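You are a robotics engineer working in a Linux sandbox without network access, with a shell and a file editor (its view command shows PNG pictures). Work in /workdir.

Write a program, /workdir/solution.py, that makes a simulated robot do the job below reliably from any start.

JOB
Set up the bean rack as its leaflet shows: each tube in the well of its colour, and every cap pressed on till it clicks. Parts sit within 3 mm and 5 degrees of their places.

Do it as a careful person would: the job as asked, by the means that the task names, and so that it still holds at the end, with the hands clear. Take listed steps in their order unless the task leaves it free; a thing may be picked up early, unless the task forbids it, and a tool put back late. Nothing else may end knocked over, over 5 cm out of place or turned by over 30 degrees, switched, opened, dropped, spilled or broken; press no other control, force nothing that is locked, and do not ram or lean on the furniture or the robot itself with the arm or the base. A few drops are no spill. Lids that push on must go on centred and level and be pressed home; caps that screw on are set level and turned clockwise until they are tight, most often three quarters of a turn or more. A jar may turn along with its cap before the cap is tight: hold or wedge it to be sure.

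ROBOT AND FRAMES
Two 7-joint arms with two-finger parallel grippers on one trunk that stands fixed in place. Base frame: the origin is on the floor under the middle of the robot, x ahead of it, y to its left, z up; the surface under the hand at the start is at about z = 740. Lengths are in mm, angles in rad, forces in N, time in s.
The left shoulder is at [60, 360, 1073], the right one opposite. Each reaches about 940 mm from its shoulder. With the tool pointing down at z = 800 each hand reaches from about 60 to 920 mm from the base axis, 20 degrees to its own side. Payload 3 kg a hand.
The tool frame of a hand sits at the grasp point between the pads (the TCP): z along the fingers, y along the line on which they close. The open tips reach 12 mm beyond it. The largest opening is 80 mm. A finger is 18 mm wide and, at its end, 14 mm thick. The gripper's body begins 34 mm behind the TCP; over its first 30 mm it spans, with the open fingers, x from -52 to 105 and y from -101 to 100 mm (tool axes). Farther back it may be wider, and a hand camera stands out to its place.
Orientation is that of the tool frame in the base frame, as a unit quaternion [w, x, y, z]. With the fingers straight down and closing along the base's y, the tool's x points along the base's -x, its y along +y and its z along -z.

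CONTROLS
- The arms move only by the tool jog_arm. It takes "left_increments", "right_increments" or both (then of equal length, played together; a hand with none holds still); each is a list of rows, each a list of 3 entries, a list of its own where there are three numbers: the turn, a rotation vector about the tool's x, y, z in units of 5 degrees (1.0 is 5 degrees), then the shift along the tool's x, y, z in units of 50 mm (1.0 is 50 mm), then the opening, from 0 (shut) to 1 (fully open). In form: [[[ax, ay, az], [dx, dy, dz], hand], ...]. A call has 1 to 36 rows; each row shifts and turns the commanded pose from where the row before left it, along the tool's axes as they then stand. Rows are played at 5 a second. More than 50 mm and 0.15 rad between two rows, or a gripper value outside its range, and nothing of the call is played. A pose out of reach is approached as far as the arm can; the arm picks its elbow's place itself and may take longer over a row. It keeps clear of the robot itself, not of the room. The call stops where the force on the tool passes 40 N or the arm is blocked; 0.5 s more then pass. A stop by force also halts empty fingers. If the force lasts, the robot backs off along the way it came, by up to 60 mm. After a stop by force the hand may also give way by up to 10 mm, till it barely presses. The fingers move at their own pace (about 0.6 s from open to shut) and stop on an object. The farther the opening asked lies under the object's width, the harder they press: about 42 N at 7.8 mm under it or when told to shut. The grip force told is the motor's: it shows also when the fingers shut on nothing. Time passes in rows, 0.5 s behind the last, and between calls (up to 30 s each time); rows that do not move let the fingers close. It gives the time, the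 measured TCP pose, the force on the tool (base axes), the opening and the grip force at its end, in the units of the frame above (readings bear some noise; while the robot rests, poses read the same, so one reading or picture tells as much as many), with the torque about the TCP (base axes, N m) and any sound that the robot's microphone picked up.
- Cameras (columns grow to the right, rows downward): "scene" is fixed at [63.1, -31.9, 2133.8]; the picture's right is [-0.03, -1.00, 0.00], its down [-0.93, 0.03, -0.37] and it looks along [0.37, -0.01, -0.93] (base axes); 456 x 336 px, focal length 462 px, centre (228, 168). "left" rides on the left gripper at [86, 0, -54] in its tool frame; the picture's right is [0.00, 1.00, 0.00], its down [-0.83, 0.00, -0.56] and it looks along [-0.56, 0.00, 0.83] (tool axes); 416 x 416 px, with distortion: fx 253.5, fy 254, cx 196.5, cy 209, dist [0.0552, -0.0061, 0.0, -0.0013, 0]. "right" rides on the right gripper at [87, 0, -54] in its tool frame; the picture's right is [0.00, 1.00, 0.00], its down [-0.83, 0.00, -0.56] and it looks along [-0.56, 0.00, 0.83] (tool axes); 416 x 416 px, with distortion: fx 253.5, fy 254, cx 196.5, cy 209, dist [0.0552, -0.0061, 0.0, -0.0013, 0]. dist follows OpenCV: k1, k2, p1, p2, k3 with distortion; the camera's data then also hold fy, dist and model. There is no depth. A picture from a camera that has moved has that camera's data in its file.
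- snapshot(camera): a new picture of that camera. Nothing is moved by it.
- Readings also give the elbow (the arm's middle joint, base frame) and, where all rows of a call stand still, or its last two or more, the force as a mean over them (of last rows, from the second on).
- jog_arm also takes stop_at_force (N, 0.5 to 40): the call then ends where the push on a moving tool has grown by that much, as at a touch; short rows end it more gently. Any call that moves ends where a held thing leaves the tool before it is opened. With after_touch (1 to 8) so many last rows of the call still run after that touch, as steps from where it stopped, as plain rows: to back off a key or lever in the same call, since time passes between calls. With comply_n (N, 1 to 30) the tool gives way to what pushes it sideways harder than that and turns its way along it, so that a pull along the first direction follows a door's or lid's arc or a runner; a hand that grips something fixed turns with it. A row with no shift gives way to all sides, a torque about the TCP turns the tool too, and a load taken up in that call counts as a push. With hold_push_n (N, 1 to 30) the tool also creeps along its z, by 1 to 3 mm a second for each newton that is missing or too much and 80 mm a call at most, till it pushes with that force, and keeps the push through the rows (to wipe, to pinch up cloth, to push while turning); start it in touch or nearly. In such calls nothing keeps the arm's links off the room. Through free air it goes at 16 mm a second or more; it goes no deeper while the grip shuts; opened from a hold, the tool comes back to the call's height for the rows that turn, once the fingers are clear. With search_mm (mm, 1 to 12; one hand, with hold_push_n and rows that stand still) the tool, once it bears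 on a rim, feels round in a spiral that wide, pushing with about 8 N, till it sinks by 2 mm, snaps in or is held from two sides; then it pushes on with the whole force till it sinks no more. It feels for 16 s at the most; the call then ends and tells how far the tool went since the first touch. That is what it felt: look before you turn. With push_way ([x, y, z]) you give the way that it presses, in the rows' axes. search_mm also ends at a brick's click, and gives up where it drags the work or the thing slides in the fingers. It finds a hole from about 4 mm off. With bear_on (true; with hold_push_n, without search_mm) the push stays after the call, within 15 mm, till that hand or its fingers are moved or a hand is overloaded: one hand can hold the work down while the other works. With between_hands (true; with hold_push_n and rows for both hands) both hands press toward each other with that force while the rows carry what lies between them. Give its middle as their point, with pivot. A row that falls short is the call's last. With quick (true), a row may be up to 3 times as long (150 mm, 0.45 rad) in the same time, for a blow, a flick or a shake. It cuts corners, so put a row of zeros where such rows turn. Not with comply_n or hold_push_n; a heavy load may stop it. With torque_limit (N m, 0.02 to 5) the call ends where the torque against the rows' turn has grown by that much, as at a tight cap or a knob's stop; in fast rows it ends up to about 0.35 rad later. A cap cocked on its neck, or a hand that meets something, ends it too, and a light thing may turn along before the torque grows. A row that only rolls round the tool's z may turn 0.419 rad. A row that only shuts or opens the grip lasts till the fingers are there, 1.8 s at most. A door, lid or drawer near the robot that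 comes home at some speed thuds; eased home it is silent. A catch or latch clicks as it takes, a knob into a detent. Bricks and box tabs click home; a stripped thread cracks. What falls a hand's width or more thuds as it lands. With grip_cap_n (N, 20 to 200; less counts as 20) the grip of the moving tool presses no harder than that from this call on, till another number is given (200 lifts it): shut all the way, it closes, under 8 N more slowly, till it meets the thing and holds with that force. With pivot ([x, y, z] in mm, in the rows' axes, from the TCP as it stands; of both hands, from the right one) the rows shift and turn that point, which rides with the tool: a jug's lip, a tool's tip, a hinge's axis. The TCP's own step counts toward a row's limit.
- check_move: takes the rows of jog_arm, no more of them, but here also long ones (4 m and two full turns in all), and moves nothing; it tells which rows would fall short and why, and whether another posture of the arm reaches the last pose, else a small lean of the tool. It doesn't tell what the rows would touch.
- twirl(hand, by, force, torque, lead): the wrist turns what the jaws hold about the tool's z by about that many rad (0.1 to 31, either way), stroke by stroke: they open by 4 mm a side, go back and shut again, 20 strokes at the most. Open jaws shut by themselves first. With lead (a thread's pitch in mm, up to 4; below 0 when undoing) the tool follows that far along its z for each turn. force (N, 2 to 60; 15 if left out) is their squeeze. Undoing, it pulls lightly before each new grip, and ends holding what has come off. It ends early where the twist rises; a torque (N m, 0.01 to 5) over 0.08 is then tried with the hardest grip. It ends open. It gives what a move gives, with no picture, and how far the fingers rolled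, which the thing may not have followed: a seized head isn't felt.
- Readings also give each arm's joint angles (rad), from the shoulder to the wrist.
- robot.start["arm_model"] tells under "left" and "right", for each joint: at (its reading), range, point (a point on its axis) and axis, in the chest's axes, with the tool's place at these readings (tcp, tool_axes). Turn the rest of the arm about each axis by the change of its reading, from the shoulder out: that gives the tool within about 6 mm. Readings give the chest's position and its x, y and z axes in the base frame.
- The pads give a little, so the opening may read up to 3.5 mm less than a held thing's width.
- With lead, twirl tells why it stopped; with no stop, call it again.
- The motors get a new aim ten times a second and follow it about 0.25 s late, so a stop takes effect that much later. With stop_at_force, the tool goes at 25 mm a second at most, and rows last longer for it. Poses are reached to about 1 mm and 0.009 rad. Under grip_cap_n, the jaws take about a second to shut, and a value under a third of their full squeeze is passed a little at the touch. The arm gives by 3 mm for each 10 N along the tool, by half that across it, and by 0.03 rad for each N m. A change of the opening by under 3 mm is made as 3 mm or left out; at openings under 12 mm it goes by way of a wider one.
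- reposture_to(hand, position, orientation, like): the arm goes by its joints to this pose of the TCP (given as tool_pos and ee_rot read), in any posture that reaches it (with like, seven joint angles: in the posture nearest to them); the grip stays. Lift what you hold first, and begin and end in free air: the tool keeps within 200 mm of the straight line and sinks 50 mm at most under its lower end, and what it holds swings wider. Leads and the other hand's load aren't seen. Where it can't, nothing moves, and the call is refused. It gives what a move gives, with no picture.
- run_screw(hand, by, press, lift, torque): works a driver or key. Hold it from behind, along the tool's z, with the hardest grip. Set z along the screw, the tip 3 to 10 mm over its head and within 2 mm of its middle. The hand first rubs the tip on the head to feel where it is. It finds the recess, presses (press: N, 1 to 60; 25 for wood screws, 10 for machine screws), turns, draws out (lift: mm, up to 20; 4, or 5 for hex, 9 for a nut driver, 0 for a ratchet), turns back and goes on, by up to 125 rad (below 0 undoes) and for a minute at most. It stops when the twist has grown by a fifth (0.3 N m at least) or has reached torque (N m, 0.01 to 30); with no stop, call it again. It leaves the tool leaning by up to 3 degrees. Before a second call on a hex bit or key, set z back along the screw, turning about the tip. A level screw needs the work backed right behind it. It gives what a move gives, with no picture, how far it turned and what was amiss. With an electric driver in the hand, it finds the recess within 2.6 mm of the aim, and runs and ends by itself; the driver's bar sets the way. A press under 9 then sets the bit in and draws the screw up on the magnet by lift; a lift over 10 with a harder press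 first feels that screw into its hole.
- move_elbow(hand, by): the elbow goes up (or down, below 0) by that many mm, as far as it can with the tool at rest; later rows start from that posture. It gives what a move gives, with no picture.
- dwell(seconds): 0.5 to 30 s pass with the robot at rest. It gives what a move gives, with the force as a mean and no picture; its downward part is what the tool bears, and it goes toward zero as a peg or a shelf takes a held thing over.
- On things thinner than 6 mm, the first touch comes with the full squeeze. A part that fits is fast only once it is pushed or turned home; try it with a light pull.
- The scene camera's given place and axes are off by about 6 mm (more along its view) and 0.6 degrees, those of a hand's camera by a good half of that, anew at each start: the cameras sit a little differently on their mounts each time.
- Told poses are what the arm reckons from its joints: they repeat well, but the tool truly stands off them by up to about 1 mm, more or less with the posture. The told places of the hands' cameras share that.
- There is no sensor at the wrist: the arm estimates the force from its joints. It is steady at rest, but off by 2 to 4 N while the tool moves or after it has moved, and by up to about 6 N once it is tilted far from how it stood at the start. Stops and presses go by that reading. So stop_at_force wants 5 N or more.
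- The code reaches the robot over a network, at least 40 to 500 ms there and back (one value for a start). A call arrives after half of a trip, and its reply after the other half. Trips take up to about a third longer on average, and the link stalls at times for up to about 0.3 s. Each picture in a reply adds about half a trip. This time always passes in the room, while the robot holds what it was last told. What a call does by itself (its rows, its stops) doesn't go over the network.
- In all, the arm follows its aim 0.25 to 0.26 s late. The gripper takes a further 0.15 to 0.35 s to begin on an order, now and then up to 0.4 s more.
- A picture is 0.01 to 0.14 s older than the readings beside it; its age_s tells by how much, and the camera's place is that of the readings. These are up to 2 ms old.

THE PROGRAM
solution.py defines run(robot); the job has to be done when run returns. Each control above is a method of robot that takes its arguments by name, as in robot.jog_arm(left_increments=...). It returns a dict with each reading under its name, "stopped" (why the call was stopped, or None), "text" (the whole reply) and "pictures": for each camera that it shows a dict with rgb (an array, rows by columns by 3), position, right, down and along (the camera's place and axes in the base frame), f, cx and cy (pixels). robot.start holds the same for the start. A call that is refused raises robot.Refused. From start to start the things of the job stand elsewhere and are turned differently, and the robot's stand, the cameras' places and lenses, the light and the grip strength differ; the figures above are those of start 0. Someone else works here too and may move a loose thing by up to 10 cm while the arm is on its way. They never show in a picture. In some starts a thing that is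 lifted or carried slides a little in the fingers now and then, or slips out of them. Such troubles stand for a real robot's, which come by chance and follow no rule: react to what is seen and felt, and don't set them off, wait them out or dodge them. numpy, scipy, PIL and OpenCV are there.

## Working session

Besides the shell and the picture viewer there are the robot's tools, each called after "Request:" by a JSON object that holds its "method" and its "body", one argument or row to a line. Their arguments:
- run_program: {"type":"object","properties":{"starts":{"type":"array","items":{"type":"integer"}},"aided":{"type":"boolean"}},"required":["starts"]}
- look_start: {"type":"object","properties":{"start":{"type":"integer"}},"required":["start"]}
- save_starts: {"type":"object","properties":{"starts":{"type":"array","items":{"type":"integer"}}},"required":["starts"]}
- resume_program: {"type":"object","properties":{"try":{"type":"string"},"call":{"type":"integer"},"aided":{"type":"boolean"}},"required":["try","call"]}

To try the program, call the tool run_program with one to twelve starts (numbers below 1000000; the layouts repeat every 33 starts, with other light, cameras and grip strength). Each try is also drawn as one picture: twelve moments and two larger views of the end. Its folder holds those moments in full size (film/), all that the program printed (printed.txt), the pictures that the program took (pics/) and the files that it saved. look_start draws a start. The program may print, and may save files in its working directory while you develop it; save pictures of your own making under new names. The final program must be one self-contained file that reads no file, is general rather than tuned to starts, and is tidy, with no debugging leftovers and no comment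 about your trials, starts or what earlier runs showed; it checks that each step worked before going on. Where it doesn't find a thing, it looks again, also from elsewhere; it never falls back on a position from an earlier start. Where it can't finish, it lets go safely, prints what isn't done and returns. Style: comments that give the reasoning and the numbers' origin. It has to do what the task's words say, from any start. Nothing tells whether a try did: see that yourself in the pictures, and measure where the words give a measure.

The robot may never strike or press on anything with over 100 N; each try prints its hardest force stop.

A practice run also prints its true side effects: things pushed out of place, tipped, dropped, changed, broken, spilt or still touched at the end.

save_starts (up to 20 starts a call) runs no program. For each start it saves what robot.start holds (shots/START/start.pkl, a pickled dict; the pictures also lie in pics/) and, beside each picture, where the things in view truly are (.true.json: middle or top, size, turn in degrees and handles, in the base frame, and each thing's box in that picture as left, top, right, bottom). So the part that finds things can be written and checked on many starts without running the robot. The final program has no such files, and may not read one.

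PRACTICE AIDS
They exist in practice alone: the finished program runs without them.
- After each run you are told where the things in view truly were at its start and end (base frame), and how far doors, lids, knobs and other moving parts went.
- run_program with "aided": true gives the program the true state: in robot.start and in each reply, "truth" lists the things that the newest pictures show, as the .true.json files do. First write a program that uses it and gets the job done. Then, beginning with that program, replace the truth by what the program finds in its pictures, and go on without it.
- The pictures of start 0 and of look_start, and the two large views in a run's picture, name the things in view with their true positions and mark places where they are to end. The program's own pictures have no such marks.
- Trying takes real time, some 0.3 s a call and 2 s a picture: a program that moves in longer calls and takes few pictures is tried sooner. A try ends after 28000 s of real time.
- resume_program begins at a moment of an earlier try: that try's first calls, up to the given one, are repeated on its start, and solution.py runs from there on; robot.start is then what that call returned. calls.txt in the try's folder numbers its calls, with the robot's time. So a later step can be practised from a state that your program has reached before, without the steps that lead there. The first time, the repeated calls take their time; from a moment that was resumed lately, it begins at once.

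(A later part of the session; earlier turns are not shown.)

View /workdir/m.png

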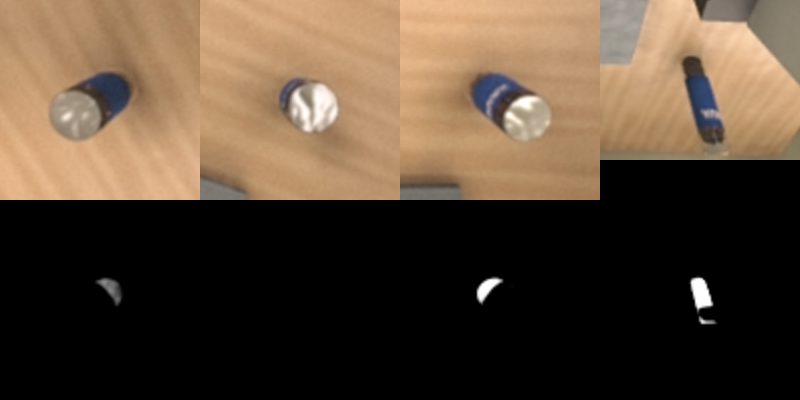

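```bash
cd /workdir && ls && wc -l src/*.py solution.py && cmp solution.py bak/final_c.py && echo same && ls runs | tail -15
```

```text
__pycache__
bak
build.sh
cam0.py
capeval.py
capset
case.py
ce_n22.pkl
ce_n22_0.pkl
ce_n22_1.pkl
ce_new1.pkl
ce_new2.pkl
ce_old.pkl
ce_old12.pkl
ce_old22.pkl
ce_x.pkl
chk.py
cmpce.py
core.py
data
dev_bdrop.py
dev_cdrop.py
dev_common.py
dev_drop.py
dev_e1.py
dev_e2.py
dev_e3.py
dev_e4.py
dev_e5.py
dev_e6.py
dev_e7.py
dev_job.py
dev_preset.py
dev_resume.py
dev_survey.py
devlib.py
e1.py
e2.py
e3.py
e4.py
e5.py
e6.py
e7.py
e8.py
e9.py
ed.py
ends.py
geo.pkl
geo_fit.py
lib0.py
m.png
m1.png
m1012.pkl
m1052.pkl
mk_surv.py
mkpreset.py
mkset.py
mont.py
mont2.py
offl.py
pics
plan_pic.py
prof1.py
runs
shots
sim.py
sim1.py
sim_all.txt
simcase.py
solution.py
splitset.py
src
start0
stock.py
t.py
t10.py
t11.py
t12.py
t13.py
t14.py
t15.py
t16.py
t17.py
t18.py
t19.py
t2.py
t20.py
t21.py
t22.py
t23.py
t24.py
t25.py
t26.py
t27.py
t28.py
t29.py
t3.py
t30.py
t31.py
t32.py
t33.py
t34.py
t35.py
t36.py
t37.py
t38.py
t39.py
t4.py
t40.py
t41.py
t42.py
t43.py
t44.py
t45.py
t46.py
t47.pkl
t47.py
t48.py
t49.py
t5.py
t50.py
t51.py
t52.py
t53.py
t6.py
t7.py
t8.py
t9.py
tmp_plan.png
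tr.py
tr2.py
truth.py
v
   124 src/a_head.py
    62 src/a_parts.py
   118 src/b_arms.py
   309 src/c_vision.py
   346 src/d_find.py
   318 src/e_room.py
   366 src/f_plan.py
   625 src/g_job.py
  2268 solution.py
  4536 total
same
030_start186
031_start183
032_start183
033_start1044
033_start1045
033_start1046
033_start1047
033_start1048
033_start1049
033_start1050
033_start1051
033_start1052
033_start1053
033_start1054
033_start1055
```

```bash
cd /workdir && cat src/a_head.py src/a_parts.py
```

```text
"""Sets up the bean rack in the leaflet's order: base, guide bar, tubes, caps.

The hand cameras first survey the table. Each part is then looked at closely before it is taken, in the fingers, and
in the rack. Tubes that lie and caps that are upside down are turned by passing them from hand to hand. Whenever a
check fails, everything is found anew and the work goes on from what is really there.

Lengths are in mm, forces in N, angles in rad. Poses are 4 x 4 matrices in the robot's base frame.
"""
import copy
import itertools
from collections import namedtuple
from contextlib import contextmanager, suppress
from functools import lru_cache

import cv2
import numpy as np
from scipy.ndimage import gaussian_filter1d, maximum_filter
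from scipy.spatial.transform import Rotation

HANDS = ("left", "right")
SIDE = {"left": 1, "right": -1}
OTHER = {"left": "right", "right": "left"}
X, Y, Z = np.eye(3)
DOWN = np.diag([-1.0, 1.0, -1.0])  # fingers down, camera on the robot's side
DEG = np.pi / 180


class Trouble(Exception):
    """A step did not work out."""


# ---------------------------------------------------------------- geometry

def unit(v):
    return v / (np.linalg.norm(v, axis=-1, keepdims=True) + 1e-12)


def turn(rotvec):
    return cv2.Rodrigues(np.asarray(rotvec, float))[0]


def rotvec(R):
    return Rotation.from_matrix(R).as_rotvec()


def pose(position=(0, 0, 0), R=np.eye(3)):
    T = np.eye(4)
    T[:3, :3], T[:3, 3] = R, position
    return T


def nudge(step):
    """The pose of a six-vector: a shift, then a rotation vector."""
    return pose(step[:3], turn(step[3:]))


def inverse(T):
    return pose(-T[:3, :3].T @ T[:3, 3], T[:3, :3].T)


def apply(T, points):
    return np.asarray(points, float) @ T[:3, :3].T + T[:3, 3]


def shifted(T, by):
    return pose(T[:3, 3] + by, T[:3, :3])


def distance(A, B):
    return np.linalg.norm(A[:3, 3] - B[:3, 3])


def angle_between(A, B):
    return np.linalg.norm(rotvec(A[:3, :3].T @ B[:3, :3]))


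def swing(a, b):
    """The rotation vector of the shortest turn from direction a to direction b."""
    axis = np.cross(a, b)
    return unit(axis) * np.arctan2(np.linalg.norm(axis), a @ b)


def axes(z, x):
    """A rotation with this z axis and its x axis as near to x as can be."""
    z = unit(np.asarray(z, float))
    x = unit(x - z * (z @ x))
    return np.column_stack([x, np.cross(z, x), z])


def heading(yaw):
    return np.array([np.cos(yaw), np.sin(yaw), 0.0])


def tool_pose(position, yaw=0.0, tilt=0.0):
    """Fingers down, turned about the vertical, then tilted about their closing line (above 0: camera up)."""
    return pose(position, turn(Z * yaw) @ DOWN @ turn(Y * tilt))


def lean_and_yaw(T):
    lean = swing(-Z, T[:3, 2])
    x = turn(-lean) @ T[:3, 0]
    return lean, np.arctan2(-x[1], -x[0])


def lean_of(tool):
    return np.arccos(np.clip(-tool[2, 2], -1, 1))


def wrapped(angle):
    return (angle + np.pi) % (2 * np.pi) - np.pi


def segment(A, B, step, long_way=False):
    """Poses from A (left out) to B, a row apart. The wrist may roll the long way round."""
    (lean_a, yaw_a), (lean_b, yaw_b) = lean_and_yaw(A), lean_and_yaw(B)
    roll = wrapped(yaw_b - yaw_a)
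    if long_way:
        roll -= np.sign(roll) * 2 * np.pi
    way = B[:3, 3] - A[:3, 3]
    angle = abs(roll) + np.linalg.norm(lean_b - lean_a)
    count = int(np.ceil(max(1, np.linalg.norm(way) / step, angle / 0.14)))  # a row may turn 0.15 rad
    return [pose(A[:3, 3] + way * t, turn(lean_a + (lean_b - lean_a) * t) @ turn(Z * (yaw_a + roll * t)) @ DOWN)
            for t in np.arange(1, count + 1) / count]


# ---------------------------------------------------------------- the things of the job
# The table's height is given; all other sizes and the colours were measured in calibrated hand-camera pictures.

TABLE = 740.0
BOARD = TABLE + 16
BOARD_HALF = (290.0, 130.0)  # the board's origin is in the middle of its upper face; its y points away from the robot
LEAFLET_HALF_WIDTH, LEAFLET_LENGTH, LEAFLET_LEAN = 210.0, 297.0, 27 * DEG  # origin in the middle of its foot
COLOURS = ("red", "yellow", "green", "blue", "purple")  # the wells' order along x, and the leaflet's order
PITCH = 50.0

# Base: origin on the wooden block, over the middle well; the labels lie towards -y.
BASE_HEIGHT = 19.0
WELL_RADIUS, WELL_DEPTH = 15.9, 7.0
BLOCK_HALF = (121.0, 23.0)
PLATE, PLATE_HALF = pose((0, -8, -WELL_DEPTH)), (143.0, 38.0)  # the upper face of the plate under the block
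LABEL_Y, LABEL_HALF = -34.0, (21.0, 8.5)
POST_X, SHOULDER, PIN_TOP = 132.0, 32.0, 46.0

# Bar: origin in the middle of its upper face. It starts on two rests of 9 mm that are part of the board.
BAR_HALF, BAR_THICK = (143.0, 23.0), 10.0
HOLE_RADIUS, PIN_HOLE_RADIUS = 15.7, 4.6
WEB = 22.5  # between fingers in two holes: 18.6 mm of wood, and the pads' edges meet the curved walls sooner
BAR_ON_RESTS = BOARD + 9 + BAR_THICK
BAR_SEAT = pose(Z * (SHOULDER + BAR_THICK))

# Tube: origin in its middle, z towards the foil. The beans end 9 mm above the band and 22 mm below it.
TUBE_RADIUS, TUBE_HALF, FOIL_RADIUS = 15.0, 47.5, 14.4
BAND = (-22.5, 30.5)
BAND_MIDDLE = sum(BAND) / 2
REVERSED = pose(R=turn(np.pi * X))
TUBE_REVERSED = pose(2 * BAND_MIDDLE * Z) @ REVERSED  # the same band with the foil at its other end

# Cap: origin in its middle, z towards the closed end.
CAP_RADIUS, CAP_BORE, CAP_HALF = 18.0, 15.6, 9.0
CAP_SEAT = pose(Z * (TUBE_HALF + 4 - CAP_HALF))  # once it has clicked, its top lies 4 mm over the foil
LEANING_TILT = 35 * DEG  # within 5 degrees, when it leans from the table on the board's edge
LEANING_HEIGHT = TABLE + CAP_RADIUS * np.sin(LEANING_TILT) + CAP_HALF * np.cos(LEANING_TILT)

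# Bands and labels as (hue in degrees, its tolerance, least saturation). Wood has hue 30 and stays under 0.6.
PAINT = {"red": (2, 14, 0.48), "yellow": (46, 13, 0.68), "green": (118, 38, 0.3),
         "blue": (222, 20, 0.44), "purple": (282, 28, 0.3)}


def well_x(colour):
    return PITCH * (COLOURS.index(colour) - 2)


def hand_boxes(gap):
    """The hand in its tool frame, as (low corner, high corner): tips and shanks of the fingers, then the rest.

    The outer sizes are the robot's given ones; how they divide into boxes was measured with the other hand's camera.
    """
    fingers = [((-9, 0, -7), (9, 15, 12)), ((-10, 6, -17), (10, 22, -7)), ((-11, 10, -36), (11, 28, -17))]
    boxes = [np.sort((np.array(box) + Y * gap / 2) * (1, side, 1), axis=0) for box in fingers for side in (-1, 1)]
    return boxes + [np.array(box, float) for box in (
        ((-28, -102, -105), (28, 102, -34)),    # body
        ((-53, -16, -72), (-28, 16, -35)),      # box on its back
        ((28, -7, -100), (76, 7, -68)),         # camera stalk
        ((72, -16, -90), (106, 16, -42)),       # camera
        ((-60, -60, -170), (60, 60, -105)))]    # flange
```

```bash
cd /workdir && cat src/c_vision.py
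```

```text
# ---------------------------------------------------------------- pictures

def ramp(value, low, high):
    return np.clip((value - low) / (high - low), 0, 1)


def corners(box):
    return np.array(list(itertools.product(*np.transpose(box))), float)


class View:
    """One picture of a hand camera, with the maps that the searches read."""

    def __init__(self, picture, hand, tool, gap, mounts):
        self.hand, self.tool, self.mounts = hand, tool, mounts
        self.told = pose(picture["position"], axes(picture["along"], np.array(picture["right"])))
        self.focal = np.array([picture["f"], picture.get("fy", picture["f"])])
        self.centre = np.array([picture["cx"], picture["cy"]])
        self.dist = np.array(picture.get("dist", np.zeros(5)), float)
        self.rgb = picture["rgb"].astype(np.float32)
        smooth = cv2.GaussianBlur(self.rgb, (0, 0), 0.8)
        hue, saturation, _ = cv2.split(cv2.cvtColor((smooth + 3) / 258, cv2.COLOR_RGB2HSV))
        self.light = np.log(smooth.mean(2) + 8)
        self.red, self.blue = np.log(smooth[..., 0] + 8), np.log(smooth[..., 2] + 8)
        self.glare = ramp(smooth.min(2), 235, 254)  # 1 where the picture is blown out
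        self.paint = {name: ramp(np.abs((hue - middle + 180) % 360 - 180), spread + 3, spread - 3)
                      * ramp(saturation, least - 0.07, least + 0.03)
                      for name, (middle, spread, least) in PAINT.items()}
        self.wood = ramp(np.abs(hue - 32), 22, 16) * ramp(saturation, 0.2, 0.3) * ramp(saturation, 0.75, 0.68)
        self.free = np.zeros(self.light.shape, np.float32)
        self.free[2:-2, 2:-2] = 1
        for box in hand_boxes(gap)[:6]:
            # 2 mm of margin, but none on the pads' side, where a held thing shows
            self.hide(apply(tool, corners(box + [[-2, 0, -1], [2, 0, 0]])))

    @property
    def camera(self):
        return self.told @ self.mounts[self.hand]

    def hide(self, points):
        """Takes the picture of a convex body out of use."""
        pixels = self.project(points, limit=3)
        pixels = pixels[np.isfinite(pixels).all(1)]
        if len(pixels):
            cv2.fillConvexPoly(self.free, cv2.convexHull(np.round(pixels).astype(np.int32)), 0)

    def without(self, bodies):
        """A copy with these convex bodies out of use."""
        view = copy.copy(self)
        view.free = self.free.copy()
        for points in bodies:
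            view.hide(points)
        return view

    def project(self, points, limit=1.4):
        """Pixels of the points; not a number behind the camera and far outside the picture."""
        local = apply(inverse(self.camera), points)
        xy = local[..., :2] / np.where(local[..., 2:] > 10, local[..., 2:], np.nan)
        x, y = xy[..., 0], xy[..., 1]
        k1, k2, p1, p2, k3 = self.dist
        r2 = x * x + y * y
        r2 = np.where(r2 < limit ** 2, np.minimum(r2, 2), np.nan)
        scale = 1 + r2 * (k1 + r2 * (k2 + r2 * k3))
        bent = np.stack([x * scale + 2 * p1 * x * y + p2 * (r2 + 2 * x * x),
                         y * scale + 2 * p2 * x * y + p1 * (r2 + 2 * y * y)], -1)
        return bent * self.focal + self.centre

    def on_level(self, pixel, height):
        """Where the pixel's ray meets a level plane."""
        K = np.array([[self.focal[0], 0, self.centre[0]], [0, self.focal[1], self.centre[1]], [0, 0, 1]])
        ray = self.camera[:3, :3] @ np.r_[cv2.undistortPoints(np.float64([[pixel]]), K, self.dist).ravel(), 1]
        return self.camera[:3, 3] + ray * (height - self.camera[2, 3]) / min(ray[2], -1e-3)

    def scale(self, point):
        """Pixels per mm at the point."""
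        return self.focal[0] / np.linalg.norm(point - self.camera[:3, 3], axis=-1)

    def read(self, image, points):
        """The image's values at the points, and whether each is in sight."""
        pixels = self.project(points)
        return sample(image, pixels), sample(self.free, pixels) > 0.99


def sample(image, pixels):
    """Bilinear values; 0 outside the image."""
    flat = np.nan_to_num(pixels.reshape(-1, 2), nan=-9).astype(np.float32)
    rows = np.concatenate([flat, np.zeros((1024 - len(flat) % 1024, 2), np.float32)]).reshape(-1, 1024, 2)
    values = cv2.remap(image, rows, None, cv2.INTER_LINEAR).reshape((-1,) + image.shape[2:])
    return values[:len(flat)].reshape(pixels.shape[:-1] + image.shape[2:])


# ---------------------------------------------------------------- outlines, and fitting them to edges
# An outline gives, for a camera at `eye` in the thing's frame, pieces (points, tangents, outward ways, kind).
# The kind says what the edge looks like going outward: "fall" gets darker, a colour's name leaves that colour,
# "white" leaves a cap's white, "any" is any change.

def ring(radius, z=0.0, count=24, x=0.0):
    way = np.array([heading(a) for a in (np.arange(count) + 0.5) * 2 * np.pi / count])
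    return way * radius + (x, 0, z), np.cross(Z, way), way


def hole(x, radius, count=20):
    points, tangents, way = ring(radius, 0, count, x)
    return points, tangents, -way, "fall"


def rectangle(middle, half, counts):
    points, tangents, ways = [], [], []
    for (along, across), count, sign in itertools.product(((0, 1), (1, 0)), [counts], (-1, 1)):
        for t in np.linspace(-0.85, 0.85, count[along]):
            tangents.append(np.eye(3)[along])
            ways.append(np.eye(3)[across] * sign)
            points.append(middle + tangents[-1] * t * half[along] + ways[-1] * half[across])
    return np.array(points), np.array(tangents), np.array(ways)


def only(piece, keep, kind):
    """The piece with just the points to keep."""
    return piece[0][keep], piece[1][keep], piece[2][keep], kind


def faces(piece, eye):
    """Whether the side wall at each point is turned to the eye."""
    return ((eye - piece[0]) * piece[2]).sum(1) > 0


def flanks(eye, radius, heights, kind):
    """The two straight sides of a cylinder round z."""
    spread = np.arccos(min(1, radius / max(np.hypot(eye[0], eye[1]), 1e-6)))
    ways = np.repeat([heading(np.arctan2(eye[1], eye[0]) + s * spread) for s in (-1, 1)], len(heights), axis=0)
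    piece = ways * radius + np.outer(np.tile(heights, 2), Z), np.tile(Z, (len(ways), 1)), ways
    return only(piece, np.full(len(ways), spread > 0.5), kind)


def plank_outline(half, holes, counts=(18, 4), kind="fall"):
    """Where a plank's side is in sight, its upper edge hardly shows, so that edge is left out."""
    edge = rectangle(np.zeros(3), half, counts)
    return lambda eye: holes + [only(edge, ~faces(edge, eye), kind)]


board_outline = plank_outline(BOARD_HALF, [], (30, 16), "any")
bar_face = plank_outline(BAR_HALF, [hole(well_x(c), HOLE_RADIUS) for c in COLOURS]
                         + [hole(s * POST_X, PIN_HOLE_RADIUS, 8) for s in (-1, 1)])
block_outline = plank_outline(BLOCK_HALF, [hole(well_x(c), WELL_RADIUS) for c in COLOURS])
LABELS = [rectangle(np.array([well_x(c), LABEL_Y, -WELL_DEPTH]), LABEL_HALF, (5, 3)) + (c,) for c in COLOURS]


def bar_outline(eye):
    """The face that is turned to the eye, unless the eye only grazes it."""
    depth = BAR_THICK * (eye[2] < 0)
    return [(p[0] - Z * depth,) + p[1:] for p in bar_face(eye) if abs(eye[2]) > 0.25 * abs(eye[1])]


def base_outline(eye):
    # From behind, the block hides the labels' inner edges.
    return block_outline(eye) + [only(p, (p[2][:, 1] < 0.5) | (eye[1] < 0.2 * eye[2]), p[3]) for p in LABELS]


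def rack_outline(eye):
    """The base with the bar on it: the bar, and the labels where it does not hide them."""
    labels = [only(p, np.full(len(p[0]), eye[1] < 0.1 * eye[2]), p[3]) for p in LABELS]
    return labels + [(p[0] + BAR_SEAT[:3, 3],) + p[1:] for p in bar_outline(eye - BAR_SEAT[:3, 3])]


def tube_outline(colour, foil=False, in_rack=False):
    def outline(eye):
        lowest = 4 if in_rack else BAND[0]  # the bar's upper face lies 2 mm over a seated tube's middle
        pieces = [flanks(eye, TUBE_RADIUS, np.linspace(lowest + 4, BAND[1] - 4, 10), colour)]
        for z, way in zip(BAND, (-Z, Z)):
            points, tangents, radial = ring(TUBE_RADIUS, z, 32)
            square_on = (unit(eye - points) * radial).sum(1) > 0.15
            pieces.append(only((points, tangents, np.tile(way, (32, 1))), square_on & (z >= lowest), colour))
        if foil and eye[2] > TUBE_HALF + 15:
            pieces.append(ring(FOIL_RADIUS, TUBE_HALF, 32) + ("any",))
        return pieces
    return outline


def cap_outline(eye, edge="white"):
    """The rim turned to the eye, the far rim where the wall is in sight, the flanks, and the bore's near side."""
    up = np.sign(eye[2])
    near, far = ring(CAP_RADIUS, up * CAP_HALF, 36), ring(CAP_RADIUS, -up * CAP_HALF, 36)
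    points, tangents, ways = bore = ring(CAP_BORE, -CAP_HALF)
    return [only(near, ~faces(near, eye), edge), only(near, faces(near, eye), "any" if up > 0 else "fall"),
            only(far, faces(far, eye), edge), flanks(eye, CAP_RADIUS, (-5, 0, 5), edge),
            only((points, tangents, -ways), faces(bore, eye) & (up < 0), "fall")]


def edge_strength(view, pixels, kind):
    """How much of an edge of this kind lies at each place of the search lines (0.5 px apart)."""
    slope = gaussian_filter1d(sample(view.rgb, pixels), 1.6, axis=1, order=1, mode="nearest") * 2
    if kind == "fall":
        return -slope.mean(2)
    if kind == "white":  # against wood, blue falls the most; against the grey board, red does
        return np.maximum(-slope[..., 2], np.maximum(-slope[..., 0], slope[..., 0] - slope[..., 2]))
    strength = np.sqrt((slope ** 2).mean(2))
    if kind in PAINT:
        paint = np.pad(sample(view.paint[kind], pixels), ((0, 0), (6, 6)), "edge")
        strength *= np.clip(paint[:, :-12] - paint[:, 12:], 0, 1)
    return strength


def find_edges(view, outline, T, reach):
    """Looks across the outline, `reach` mm to either side.

    Returns for each point in sight: how it moves across its edge with a nudge of T (px), how far its edge lies
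    (px) and whether one was found.
    """
    span = np.ceil(np.clip(reach * view.scale(T[:3, 3]), 1.5, 20))
    steps = np.arange(-span - 1, span + 1.1, 0.5)
    slopes, misses, found = [np.zeros((0, 6))], [np.zeros(0)], [np.zeros(0, bool)]
    for points, tangents, ways, kind in outline(inverse(T)[:3] @ view.camera[:, 3]):
        pixels, along, outward, *moved = view.project(apply(T, points + 0.1 * np.array(
            [0 * points, tangents, ways] + [0 * points + axis for axis in (X, Y, Z)])))
        normal = unit((along - pixels) @ [[0, 1], [-1, 0]])
        normal *= np.sign(((outward - pixels) * normal).sum(1))[:, None]
        lines = pixels[:, None] + steps[:, None] * normal[:, None]
        clear = sample(view.free, lines) > 0.99
        seen = clear[:, np.abs(steps) <= 2].all(1) & (sample(view.glare, lines).min(1) < 0.9)
        if not seen.any():
            continue
        strength = edge_strength(view, lines[seen], kind)
        inner = strength[:, 1:-1]
        peaks = (inner > strength[:, :-2]) & (inner >= strength[:, 2:]) & clear[seen][:, 1:-1]
        best = (inner * peaks / (1 + (steps[1:-1] / span) ** 2)).argmax(1)
        row = np.arange(len(best))
        before, top, after = (strength[row, best + k] for k in range(3))
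        misses.append(steps[best + 1] + 0.25 * (before - after) / np.minimum(before - 2 * top + after, -1e-6))
        found.append(peaks[row, best] & (top > 2.5))  # grey levels a pixel: more than the grain makes
        shift = ((np.array(moved) - pixels) * normal).sum(2).T[seen] / 0.1
        slopes.append(np.hstack([shift, np.cross(points[seen], shift)]))
    return np.vstack(slopes), np.concatenate(misses), np.concatenate(found)


EDGE_NOISE = 0.5  # px; more than a single edge errs by, as neighbouring points err alike
ARM_NOISE = np.diag([0.4] * 3 + [0.08 * DEG] * 3) ** 2  # how far one picture's told pose is off against another's
FREE = np.array([30, 30, 30, 0.3, 0.3, 0.3])  # a slack that hardly holds a fit

Fit = namedtuple("Fit", "T share points")  # a pose, the share of its outline that lies on edges, the points in sight


def equations(edges, step, tolerance):
    """One picture's normal equations for a nudge, with stray edges weighted down."""
    slopes, misses, found = edges
    weights = found / (1 + ((misses - slopes @ step) / tolerance) ** 2) ** 2 / EDGE_NOISE ** 2
    H, g = slopes.T @ (slopes * weights[:, None]), slopes.T @ (weights * misses)
    fade = np.linalg.inv(np.eye(6) + H @ ARM_NOISE)
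    return fade @ H, fade @ g


def fit(views, outline, start, slack=FREE, reaches=(8, 5, 3, 2, 1.5), frame=np.eye(4)):
    """Fits a pose, held to `start` within `slack` (shifts and turns in the axes of `frame`).

    Round by round, edges are sought as many mm to either side as `reaches` says.
    """
    scaled = np.kron(np.eye(2), frame[:3, :3].T @ start[:3, :3]) / np.asarray(slack, float)[:, None]
    T, prior = start, scaled.T @ scaled
    for reach in reaches:
        edges = [find_edges(view, outline, T, reach) for view in views]
        drift = inverse(start) @ T
        pull = -prior @ np.r_[drift[:3, 3], rotvec(drift[:3, :3])]
        step = np.zeros(6)
        for share in (1, 0.6, 0.4, 0.3):
            parts = [equations(e, step, max(0.9, share * reach * v.scale(T[:3, 3]))) for e, v in zip(edges, views)]
            step = np.linalg.solve(prior + sum(H for H, _ in parts), pull + sum(g for _, g in parts))
        T = T @ nudge(step)
    hits = np.concatenate([found & (np.abs(misses - slopes @ step) < max(1.2, 0.5 * reach * view.scale(T[:3, 3])))
                           for view, (slopes, misses, found) in zip(views, edges)])
    return Fit(T, hits.sum() / max(len(hits), 1), len(hits))


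def best_match(fits):
    return max(fits, key=lambda result: result.share, default=Fit(None, 0, 0))


def best_pose(fits, least_share):
    best = best_match(fits)
    return best.T if best.share > least_share else None


def calibrate(views, things, mounts):
    """Finds how the cameras really sit on the hands, from things (outline, pose, slack) seen from many sides."""
    poses = [T for _, T, _ in things]
    # A hand camera sits about 3 mm and 0.4 degrees off its told place.
    slack = np.concatenate([[3] * 3 + [0.4 * DEG] * 3] * 2 + [s for _, _, s in things])
    total = np.zeros(len(slack))
    for reach in (8, 5, 3, 2, 2):
        A, b = np.diag(1 / slack ** 2), -total / slack ** 2
        for view, (k, (outline, _, _)) in itertools.product(views, enumerate(things)):
            edges = find_edges(view, outline, poses[k], reach)
            if edges[2].sum() < 40:
                continue
            # Moving the camera looks like moving the thing the other way.
            relative = inverse(poses[k]) @ view.camera
            R, p = relative[:3, :3], relative[:3, 3]
            link = np.zeros((6, len(slack)))
            first = 6 * HANDS.index(view.hand)
            link[:, first:first + 6] = -np.block([[R, np.cross(p, R.T).T], [0 * R, R]])
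            link[:, 12 + 6 * k:18 + 6 * k] = np.eye(6)
            H, g = equations(edges, np.zeros(6), max(1.2, 0.5 * reach * view.scale(poses[k][:3, 3])))
            A, b = A + link.T @ H @ link, b + link.T @ g
        step = np.linalg.solve(A, b)
        total += step
        for hand, change in zip(HANDS, step[:12].reshape(2, 6)):
            mounts[hand] = mounts[hand] @ nudge(change)
        poses = [T @ nudge(change) for T, change in zip(poses, step[12:].reshape(-1, 6))]
    return poses
```

```bash
cd /workdir && cat src/d_find.py
```

```text
# ---------------------------------------------------------------- finding the things
# Each search projects the pictures onto a plan of the table, guesses poses there, and fits them to the edges.

CELL = 3.0  # about what a pixel covers at the far side of a survey picture
WORK_AREA = ((180, -560), (1060, 620))  # a little more than the hands reach
GRID = np.stack(np.meshgrid(*[np.arange(low, high, CELL) for low, high in np.transpose(WORK_AREA)]), -1)
LEVEL = np.array([30, 30, 0.5, 0.2 * DEG, 0.2 * DEG, 0.3])  # slack of a thing that stands flat at a known height


def level(height):
    """The cells of the table's plan, at this height."""
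    return np.dstack([GRID, np.full(GRID.shape[:2], height)])


def on_plan(image, points):
    return sample(image, (points[..., :2] - WORK_AREA[0]) / CELL)


def fuse(views, height, measure):
    """A plan of measure(view, pixels), averaged over the views; steep views count the most, and one alone less."""
    points, total, weight = level(height), 0, 0.15
    for view in views:
        pixels = view.project(points)
        share = cv2.erode(sample(view.free, pixels), np.ones((15, 15))) * unit(view.camera[:3, 3] - points)[..., 2] ** 2
        total, weight = total + share * measure(view, pixels), weight + share
    return (total / weight).astype(np.float32)


def peaks(image, height, least, count):
    top = (image == maximum_filter(image, 9)) & (image > least)
    return level(height)[top][np.argsort(-image[top])[:count]]


def annulus_mean(image, inner, outer):
    n = int(outer / CELL)
    radius = CELL * np.hypot(*np.mgrid[-n:n + 1, -n:n + 1])
    kernel = ((radius >= inner) & (radius <= outer)).astype(np.float32)
    return cv2.filter2D(image, -1, kernel / kernel.sum())


def around(image, radius, count):
    """The plan's values at so many points on a circle round each cell."""
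    steps = [np.round(heading(a)[:2] * radius / CELL).astype(int) for a in np.arange(count) * 2 * np.pi / count]
    return np.array([np.roll(image, step, (0, 1)) for step in steps])


def stripes(image):
    """How much of the plan's value goes on to both sides, which a spot of a cap's or a hole's size does not."""
    return np.minimum(*np.split(around(image, 26, 24), 2)).max(0)


def wood_plan(views, height):
    return fuse(views, height, lambda view, pixels: sample(view.wood, pixels))


def find_board(views):
    """The board, as the rectangle that has no wood just inside its edge and wood just outside."""
    wood = wood_plan(views, BOARD - 6)
    offsets = CELL * np.dstack(np.mgrid[-115:116, -115:116][::-1])
    best = -1.0, None
    for yaw in np.arange(-178, 0, 4) * DEG:
        beyond = (np.abs(offsets @ turn(Z * yaw)[:2, :2]) - BOARD_HALF).max(2)
        kernel = (np.sign(beyond) * (np.abs(beyond) < 24)).astype(np.float32)
        match = cv2.filter2D(wood, -1, kernel / (kernel > 0).sum(), borderType=cv2.BORDER_CONSTANT)
        if match.max() > best[0]:
            best = match.max(), pose(level(BOARD).reshape(-1, 3)[match.argmax()], turn(Z * yaw))
    return fit(views, board_outline, best[1], LEVEL, (14, 10, 6, 4)).T if best[0] > 0.25 else None


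def find_leaflet(views, board):
    """The leaflet behind the board, as the sheet that has wood before its foot and beside its lower corners."""
    up = np.array([0, np.sin(LEAFLET_LEAN), np.cos(LEAFLET_LEAN)])
    edge = [(X * x, up, -Y) for x in np.linspace(-190, 190, 8)]
    edge += [(X * side * LEAFLET_HALF_WIDTH + up * height, -X * side, X * side)
             for side in (-1, 1) for height in (20, 50, 80, 110)]
    probes = np.array([[point + 7 * inward for point, inward, _ in edge], [point + 7 * out for point, _, out in edge]])

    def best_of(start, xs, ys, yaws):
        poses = np.array([start @ pose((x, y, 0), turn(Z * yaw)) for x, y, yaw in itertools.product(xs, ys, yaws)])
        points = np.einsum("nij,skj->nski", poses[:, :3, :3], probes) + poses[:, None, None, :3, 3]
        total, weight = 0, 1
        for view in views:
            wood, seen = view.read(view.wood, points)
            total, weight = total + seen.all(1) * (wood[:, 1] - wood[:, 0]), weight + seen.all(1)
        scores = (total / weight).mean(1)
        return scores.max(), poses[scores.argmax()]

    behind = board @ pose((0, BOARD_HALF[1], TABLE - BOARD))
    _, T = best_of(behind, np.arange(-500, 501, 12), np.arange(5, 130, 10), np.array([-4, 0, 4]) * DEG)
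    score, T = best_of(T, np.arange(-16, 17, 4), np.arange(-12, 13, 3), np.arange(-4, 5) * DEG)
    return T if score > 0.15 else None


def best_rows(maps, height):
    """Rows of five marks a pitch apart, mark k being read in maps[k]: (score, pose of the middle), the best first."""
    ways, rows = np.array([heading(a) for a in np.arange(0, 360, 2) * DEG]), []
    for k, image in enumerate(maps):
        for peak in peaks(image, height, 0.03, 16):
            marks = [on_plan(m, peak + ways * PITCH * (j - k)).clip(0) for j, m in enumerate(maps)]
            scores = np.sqrt(marks).mean(0)
            way = ways[scores.argmax()]
            rows.append((scores.max(), pose(peak + way * PITCH * (2 - k), axes(Z, way))))
    rows.sort(key=lambda row: -row[0])
    return [row for k, row in enumerate(rows) if all(distance(row[1], T) > 15 for _, T in rows[:k])]


def find_base(views, outline, last_seen):
    """The base, by its row of coloured labels. The bands of tubes in it make a row too, which lies to one side."""
    slack, reaches = (20, 20, 6, 0.07, 0.07, 0.1), (12, 10, 8, 5, 3)
    rows, results = [], [] if last_seen is None else [fit(views, outline, last_seen, LEVEL, reaches[2:])]
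    for support in (BOARD, TABLE):
        height = support + BASE_HEIGHT - WELL_DEPTH
        maps = [annulus_mean(fuse(views, height, lambda v, pixels: sample(v.paint[c], pixels)), 0, 9) for c in COLOURS]
        rows += best_rows(maps, height)[:1]
    for aside, (score, row) in itertools.product((0, 14, -14, 28, -28, 42, -42, 56, -56, 70, -70), rows):
        if score > 0.3 and (aside == 0 or best_pose(results, 0.5) is None):
            results.append(fit(views, outline, row @ pose((0, aside - LABEL_Y, WELL_DEPTH)), slack, reaches))
    return best_pose(results, 0.22)  # until the cameras are calibrated, as little as a third may match


def find_bar(views, base):
    """The loose bar, by its row of holes: dark spots in wood, or on the table just their rims."""
    def holes(view, pixels):
        light = sample(view.light, pixels)
        depth = annulus_mean(light, 18, 22) - annulus_mean(light, 0, 14)
        return np.clip(depth, 0, 0.6) * annulus_mean(sample(view.wood, pixels), 18, 22) ** 2

    rows, results = [], []
    for height in (BAR_ON_RESTS, BOARD + BAR_THICK, TABLE + BAR_THICK, base[2, 3] + PIN_TOP + BAR_THICK / 2):
        local = apply(inverse(base), level(height))
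        off_block = (np.abs(local[..., 0]) > 130) | (np.abs(local[..., 1]) > 25) | (local[..., 2] > SHOULDER)
        plan = fuse(views, height, holes)
        rows.append(best_rows([(plan - stripes(plan)) * off_block] * 5, height))
    # If it has fallen, it may lean on something, and then its holes stand out less.
    for rank, along, roll in itertools.product(range(2), (0, -PITCH, PITCH), (0, -50, 50)):
        for _, row in [found[rank] for found in rows if len(found) > rank]:
            bar = fit(views, bar_outline, row @ pose(X * along, turn(X * roll * DEG)), FREE, (12, 10, 8, 6))
            if bar.points > 150 and distance(bar.T, base) > 15 and bar.T[2, 3] > TABLE + 5:  # not the base's wells
                results.append(bar)
        if best_pose(results, 0.8) is not None:
            break
    return best_pose(results, 0.5)


def band_scores(views, colour, poses):
    """For each pose, how well the band would be of the colour and its surroundings not: 0 to 1."""
    middles, axis = np.array([T[:3, 3] for T in poses]), np.array([T[:3, 2] for T in poses])
    # (angle round the tube from the eye, radius, height)
    inside = [(a, TUBE_RADIUS, z) for a in (-0.8, 0, 0.8) for z in np.linspace(BAND[0] + 5, BAND[1] - 5, 5)]
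    outside = [(a, TUBE_RADIUS + 6, z) for a in (-1.5, 1.5) for z in np.linspace(BAND[0] + 5, BAND[1] - 5, 3)]
    outside += [(a, TUBE_RADIUS, z) for a in (-0.5, 0, 0.5) for z in (BAND[0] - 8, BAND[1] + 8)]
    angle, radius, height = np.array(inside + outside).T[..., None]
    total, weight = 0, 0.2
    for view in views:
        sight = unit(view.camera[:3, 3] - middles)
        across = np.cross(axis, sight)
        side, front = unit(across)[:, None], unit(np.cross(across, axis))[:, None]
        paint, seen = view.read(view.paint[colour], middles[:, None] + height * axis[:, None]
                                + radius * (np.cos(angle) * front + np.sin(angle) * side))
        share = seen.all(1) * (across ** 2).sum(1) * np.minimum(view.scale(middles), 1)
        score = paint[:, :len(inside)].mean(1) - 1.5 * paint[:, len(inside):].mean(1)
        total, weight = total + share * score.clip(0), weight + share
    return total / weight


def foil_end_lead(views, T):
    """Above 0 if T's z points to the foil: 15 mm beyond the band it is clear there, and dark with beans below."""
    middle, axis, total, weight = apply(T, Z * BAND_MIDDLE), T[:3, 2], 0, 0.02
    for view in views:
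        side = unit(np.cross(axis, view.camera[:3, 3] - middle))
        front, levels, squareness = np.cross(side, axis), [], 1
        for end in (1, -1):
            tip = middle + end * axis * (BAND[1] - BAND_MIDDLE + 15.5)
            slant = end * axis @ unit(view.camera[:3, 3] - tip)
            # Seen aslant, the beans reach farthest on the tube's near or far side.
            outermost = -front * np.clip(30 * slant, -11, 11)
            probes = [tip + outermost + axis * along + side * across for along in (-2, 2) for across in (-6, 0, 6)]
            levels.append(view.read(view.red, np.array(probes)))
            squareness *= 1 - slant ** 2
        if levels[0][1].all() and levels[1][1].all():
            share = (squareness * min(view.scale(middle), 1.5)) ** 2
            total, weight = total + share * (np.median(levels[0][0]) - np.median(levels[1][0])), weight + share
    return total / weight


def shows_foil(view, T):
    """Whether the end that T's z points to is the foil: that shines, while the bottom is as dark as the beans."""
    end = view.read(view.light, apply(T, np.vstack([ring(radius, TUBE_HALF)[0] for radius in (3, 6, 9, 11)])))[0]
    wall = ring(TUBE_RADIUS, BAND[1] + 4)
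    beans = view.read(view.light, apply(T, wall[0][faces(wall, inverse(T)[:3] @ view.camera[:, 3])]))[0]
    return len(beans) == 0 or np.percentile(end, 96) - np.percentile(beans, 15) > 0.45


def stands_on_its_foil(views, colour, seat):
    """Whether the tube in the rack is upside down, which puts the upper edge of its band 8 mm lower."""
    def edge(eye):
        return tube_outline(colour, in_rack=True)(eye)[2:]

    upright, reversed_ = (fit(views, edge, shifted(seat, -Z * drop), (0.8, 0.8, 1, DEG, DEG, DEG), (3, 2, 1.5))
                          for drop in (0, sum(BAND)))
    return reversed_.points > 5 and reversed_.share > upright.share + 0.45


def is_upright(T):
    return T[2, 2] > 0.7


def settle_tube(views, colour, T, reaches=(12, 8, 5, 3, 2)):
    """Fits a tube near T. A lying one gets its z towards the foil."""
    if is_upright(T):
        return fit(views, tube_outline(colour), pose(T[:3, 3]), (30, 30, 1.5, 0.5 * DEG, 0.5 * DEG, 0.01), reaches)
    tube = fit(views, tube_outline(colour), T, (30, 30, 3, 0.3, 0.3, 0.5), reaches)
    return tube._replace(T=tube.T @ TUBE_REVERSED) if foil_end_lead(views, tube.T) < 0 else tube


def find_tube(views, colour):
    """A loose tube, by its band: each patch of the colour suggests poses, and all views judge them."""
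    guesses = []
    for view in views:
        mask = (view.paint[colour] * view.free > 0.5).astype(np.uint8)
        mask = cv2.morphologyEx(mask, cv2.MORPH_CLOSE, np.ones((3, 3)))
        _, _, stats, centroids = cv2.connectedComponentsWithStats(mask)
        for area, pixel in zip(stats[1:, cv2.CC_STAT_AREA], centroids[1:]):
            spot = view.on_level(pixel, BOARD + 20)
            inside = (spot[:2] > WORK_AREA[0]).all() and (spot[:2] < WORK_AREA[1]).all()
            if inside and 250 < area / view.scale(spot) ** 2 < 4500:  # a band shows 30 x 53 mm, more when it stands
                for support in (TABLE, BOARD):
                    # What shows of a standing band lies 12 mm before the tube's axis on average.
                    front = view.on_level(pixel, support + TUBE_HALF + BAND_MIDDLE)
                    guesses.append(pose(front + 12 * unit((front - view.camera[:3, 3]) * (1, 1, 0)) - Z * BAND_MIDDLE))
                    middle = view.on_level(pixel, support + TUBE_RADIUS + 6) - 6 * Z
                    guesses += [pose(middle - heading(a) * BAND_MIDDLE, axes(heading(a), Z))
                                for a in np.arange(0, 180, 15) * DEG]
    if not guesses:
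        return None
    tried, results = [], []
    for k in np.argsort(-band_scores(views, colour, guesses)):
        if len(tried) < 5 and all(np.linalg.norm(guesses[k][:3, 3] - T[:3, 3]) > 12 for T in tried):
            tried.append(guesses[k])
            tube = settle_tube(views, colour, guesses[k])
            results.append(tube._replace(share=tube.share * band_scores(views, colour, [tube.T])[0]))
    return best_pose(results, 0.15)


def hollowness(views, T):
    """Above 0 if T's z points to the cap's open end, where the rim is lighter than what lies within."""
    total, weight = 0, 0.05
    for view in views:
        facing = T[:3, 2] @ unit(view.camera[:3, 3] - T[:3, 3])
        radii = (CAP_RADIUS - 1.3, CAP_RADIUS - 2.3, CAP_BORE - 3, CAP_BORE - 6)
        light, seen = view.read(view.light, apply(T, [ring(r, np.sign(facing) * CAP_HALF)[0] for r in radii]))
        seen = seen.all(0)
        if seen.mean() > 0.6:
            contrast = np.median((light[:2].max(0) - light[2:].min(0))[seen])
            share = (facing * min(view.scale(T[:3, 3]), 2)) ** 2
            total, weight = total + share * np.sign(facing) * (contrast - 0.08), weight + share
    return total / weight


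def settle_cap(views, T, slack=(30, 30, 8, 0.3, 0.3, 0.3)):
    """Fits a cap near T, with its z towards the closed end. One that is nearly flat stands on the table or board."""
    T, share, points = fit(views, cap_outline, T, slack, (10, 8, 5, 3, 2, 1.5))
    support = min(TABLE, BOARD, key=lambda height: abs(T[2, 3] - CAP_HALF - height))
    tilt = np.arccos(min(1, abs(T[2, 2])))
    if tilt < 14 * DEG and abs(T[2, 3] - CAP_HALF - support) < 4:
        T = pose((T[0, 3], T[1, 3], support + CAP_HALF))
    elif 24 * DEG < tilt < 58 * DEG and abs(T[2, 3] - LEANING_HEIGHT) < 7:
        # Its shaded wall hardly shows, which makes it look steeper than it can be.
        frame = pose((T[0, 3], T[1, 3], LEANING_HEIGHT), axes(Z, T[:3, 2] * np.sign(T[2, 2])))
        T = fit(views, cap_outline, frame @ pose(R=turn(Y * LEANING_TILT)), (30, 30, 0.3, 3 * DEG, 0.3 * DEG, 0.3),
                (8, 5, 3, 2, 1.5), frame).T
    return Fit(T @ REVERSED if hollowness(views, T) > 0 else T, share, points)


def cap_spots(views):
    """Places on the plan where a cap may be, the likeliest first."""
    def stands_out(view, pixels):
        # A cap is lighter than the board and less brown than the table, to nearly all sides. What is blown out is
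        # lighter than it reads.
        maps = [annulus_mean(sample(m + 0.4 * view.glare, pixels), 0, 9) for m in (view.red, view.blue)]
        red, blue = (m - around(m, 33, 8) for m in maps)
        return np.clip(np.sort(np.maximum(blue, 2 * (blue - red)), 0)[1:4].mean(0), 0, 0.6)

    def ridges(view, pixels):
        thin = cv2.morphologyEx(view.light + 0.4 * view.glare, cv2.MORPH_TOPHAT, np.ones((7, 7)))
        return sample(cv2.dilate(np.minimum(thin, 0.4), np.ones((3, 3))), pixels)

    height = TABLE + 20  # between the tops of caps on the table and the middles of those on the board
    blobs = fuse(views, height, stands_out)
    blobs = annulus_mean(np.sort(around(blobs, 7, 8), 0)[1] - 0.7 * stripes(blobs), 0, 5)  # a cap fills a disc
    ranked = list(enumerate(peaks(blobs, height, 0.05, 70)))
    for support in (TABLE, BOARD):  # of one that is upside down, just the thin rim may stand out
        rings = np.sort(around(fuse(views, support + 2 * CAP_HALF, ridges), (CAP_RADIUS + CAP_BORE) / 2, 16), 0)[3]
        ranked += [(3 * rank, spot) for rank, spot in enumerate(peaks(rings, height, 0.08, 20))]
    return [spot for _, spot in sorted(ranked, key=lambda entry: entry[0])]


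def beyond_edge(slab, half, spot):
    """How far the spot lies outside a rectangle in the frame `slab`, and the way out over its nearest edge."""
    local = apply(inverse(slab), spot)[:2]
    k = (np.abs(local) - half).argmax()
    return abs(local[k]) - half[k], slab[:3, k] * np.sign(local[k])


def cap_near(views, spot, room):
    """The best fit of a cap at this spot of the plan: standing, leaning on the board or the base, or on its side."""
    edges = [beyond_edge(room.board, BOARD_HALF, spot), beyond_edge(room.base.T @ PLATE, PLATE_HALF, spot)]
    foot = np.r_[spot[:2], BOARD if edges[0][0] < 8 else TABLE]
    standing = pose(foot + Z * CAP_HALF)
    leaning = [pose(spot, axes(Z + 0.7 * way, way)) for beyond, way in edges if abs(beyond) < 30]
    results = [settle_cap(views, T) for T in [standing] + leaning]
    if best_pose(results, 0.7) is None:
        results += [settle_cap(views, pose(foot + Z * CAP_RADIUS, axes(heading(a), Z)))
                    for a in np.arange(0, 180, 45) * DEG]
    plain, best = settle_cap(views, standing, LEVEL), best_match(results)
    return best if best.share > plain.share + 0.07 else plain  # a fit that may tilt always finds a few more edges


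def sureness(cap):
    """Half of an outline may lie on edges by chance, and more if little of it shows. Caps mostly get over 4."""
    return (cap.share - 0.5) * np.sqrt(cap.points)


def find_caps(views, room, wanted):
    """The poses of loose caps, the surest first. Unlikely spots are tried only while it is sure of too few."""
    def taken(point):  # a tube's end passes for a cap that stands against it
        return any(solid.distance(point) < (7 if solid.is_round else 0) for solid in solids)

    solids, found = room.solids()[4:], []
    skins = [solid.skin(8) for part in room.standing() for solid in part.solids()]
    tall = [skin[skin[:, 2] > BOARD + 22] for skin in skins]  # what stands higher than a cap may hide one
    views = [view.without(tall) for view in views]
    for rank, spot in enumerate(cap_spots(views)):
        sure = [cap.T for cap in found if sureness(cap) > 4]
        if rank > 24 and len(sure) >= wanted:
            break
        near = [view for view in views if view.scale(spot) > 0.45 and view.read(view.free, spot)[1]]
        if not near or taken(spot) or any(np.linalg.norm(T[:2, 3] - spot[:2]) < 20 for T in sure):
            continue
        cap = cap_near(near, spot, room)
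        if sureness(cap) > 2.2 and cap.points > 60 and cap.T[2, 3] < BOARD + 35 and not taken(cap.T[:3, 3]):
            found = sorted(found + [cap], key=sureness, reverse=True)
            found = [cap for k, cap in enumerate(found) if all(distance(cap.T, other.T) > 25 for other in found[:k])]
    return [cap.T for cap in found]
```

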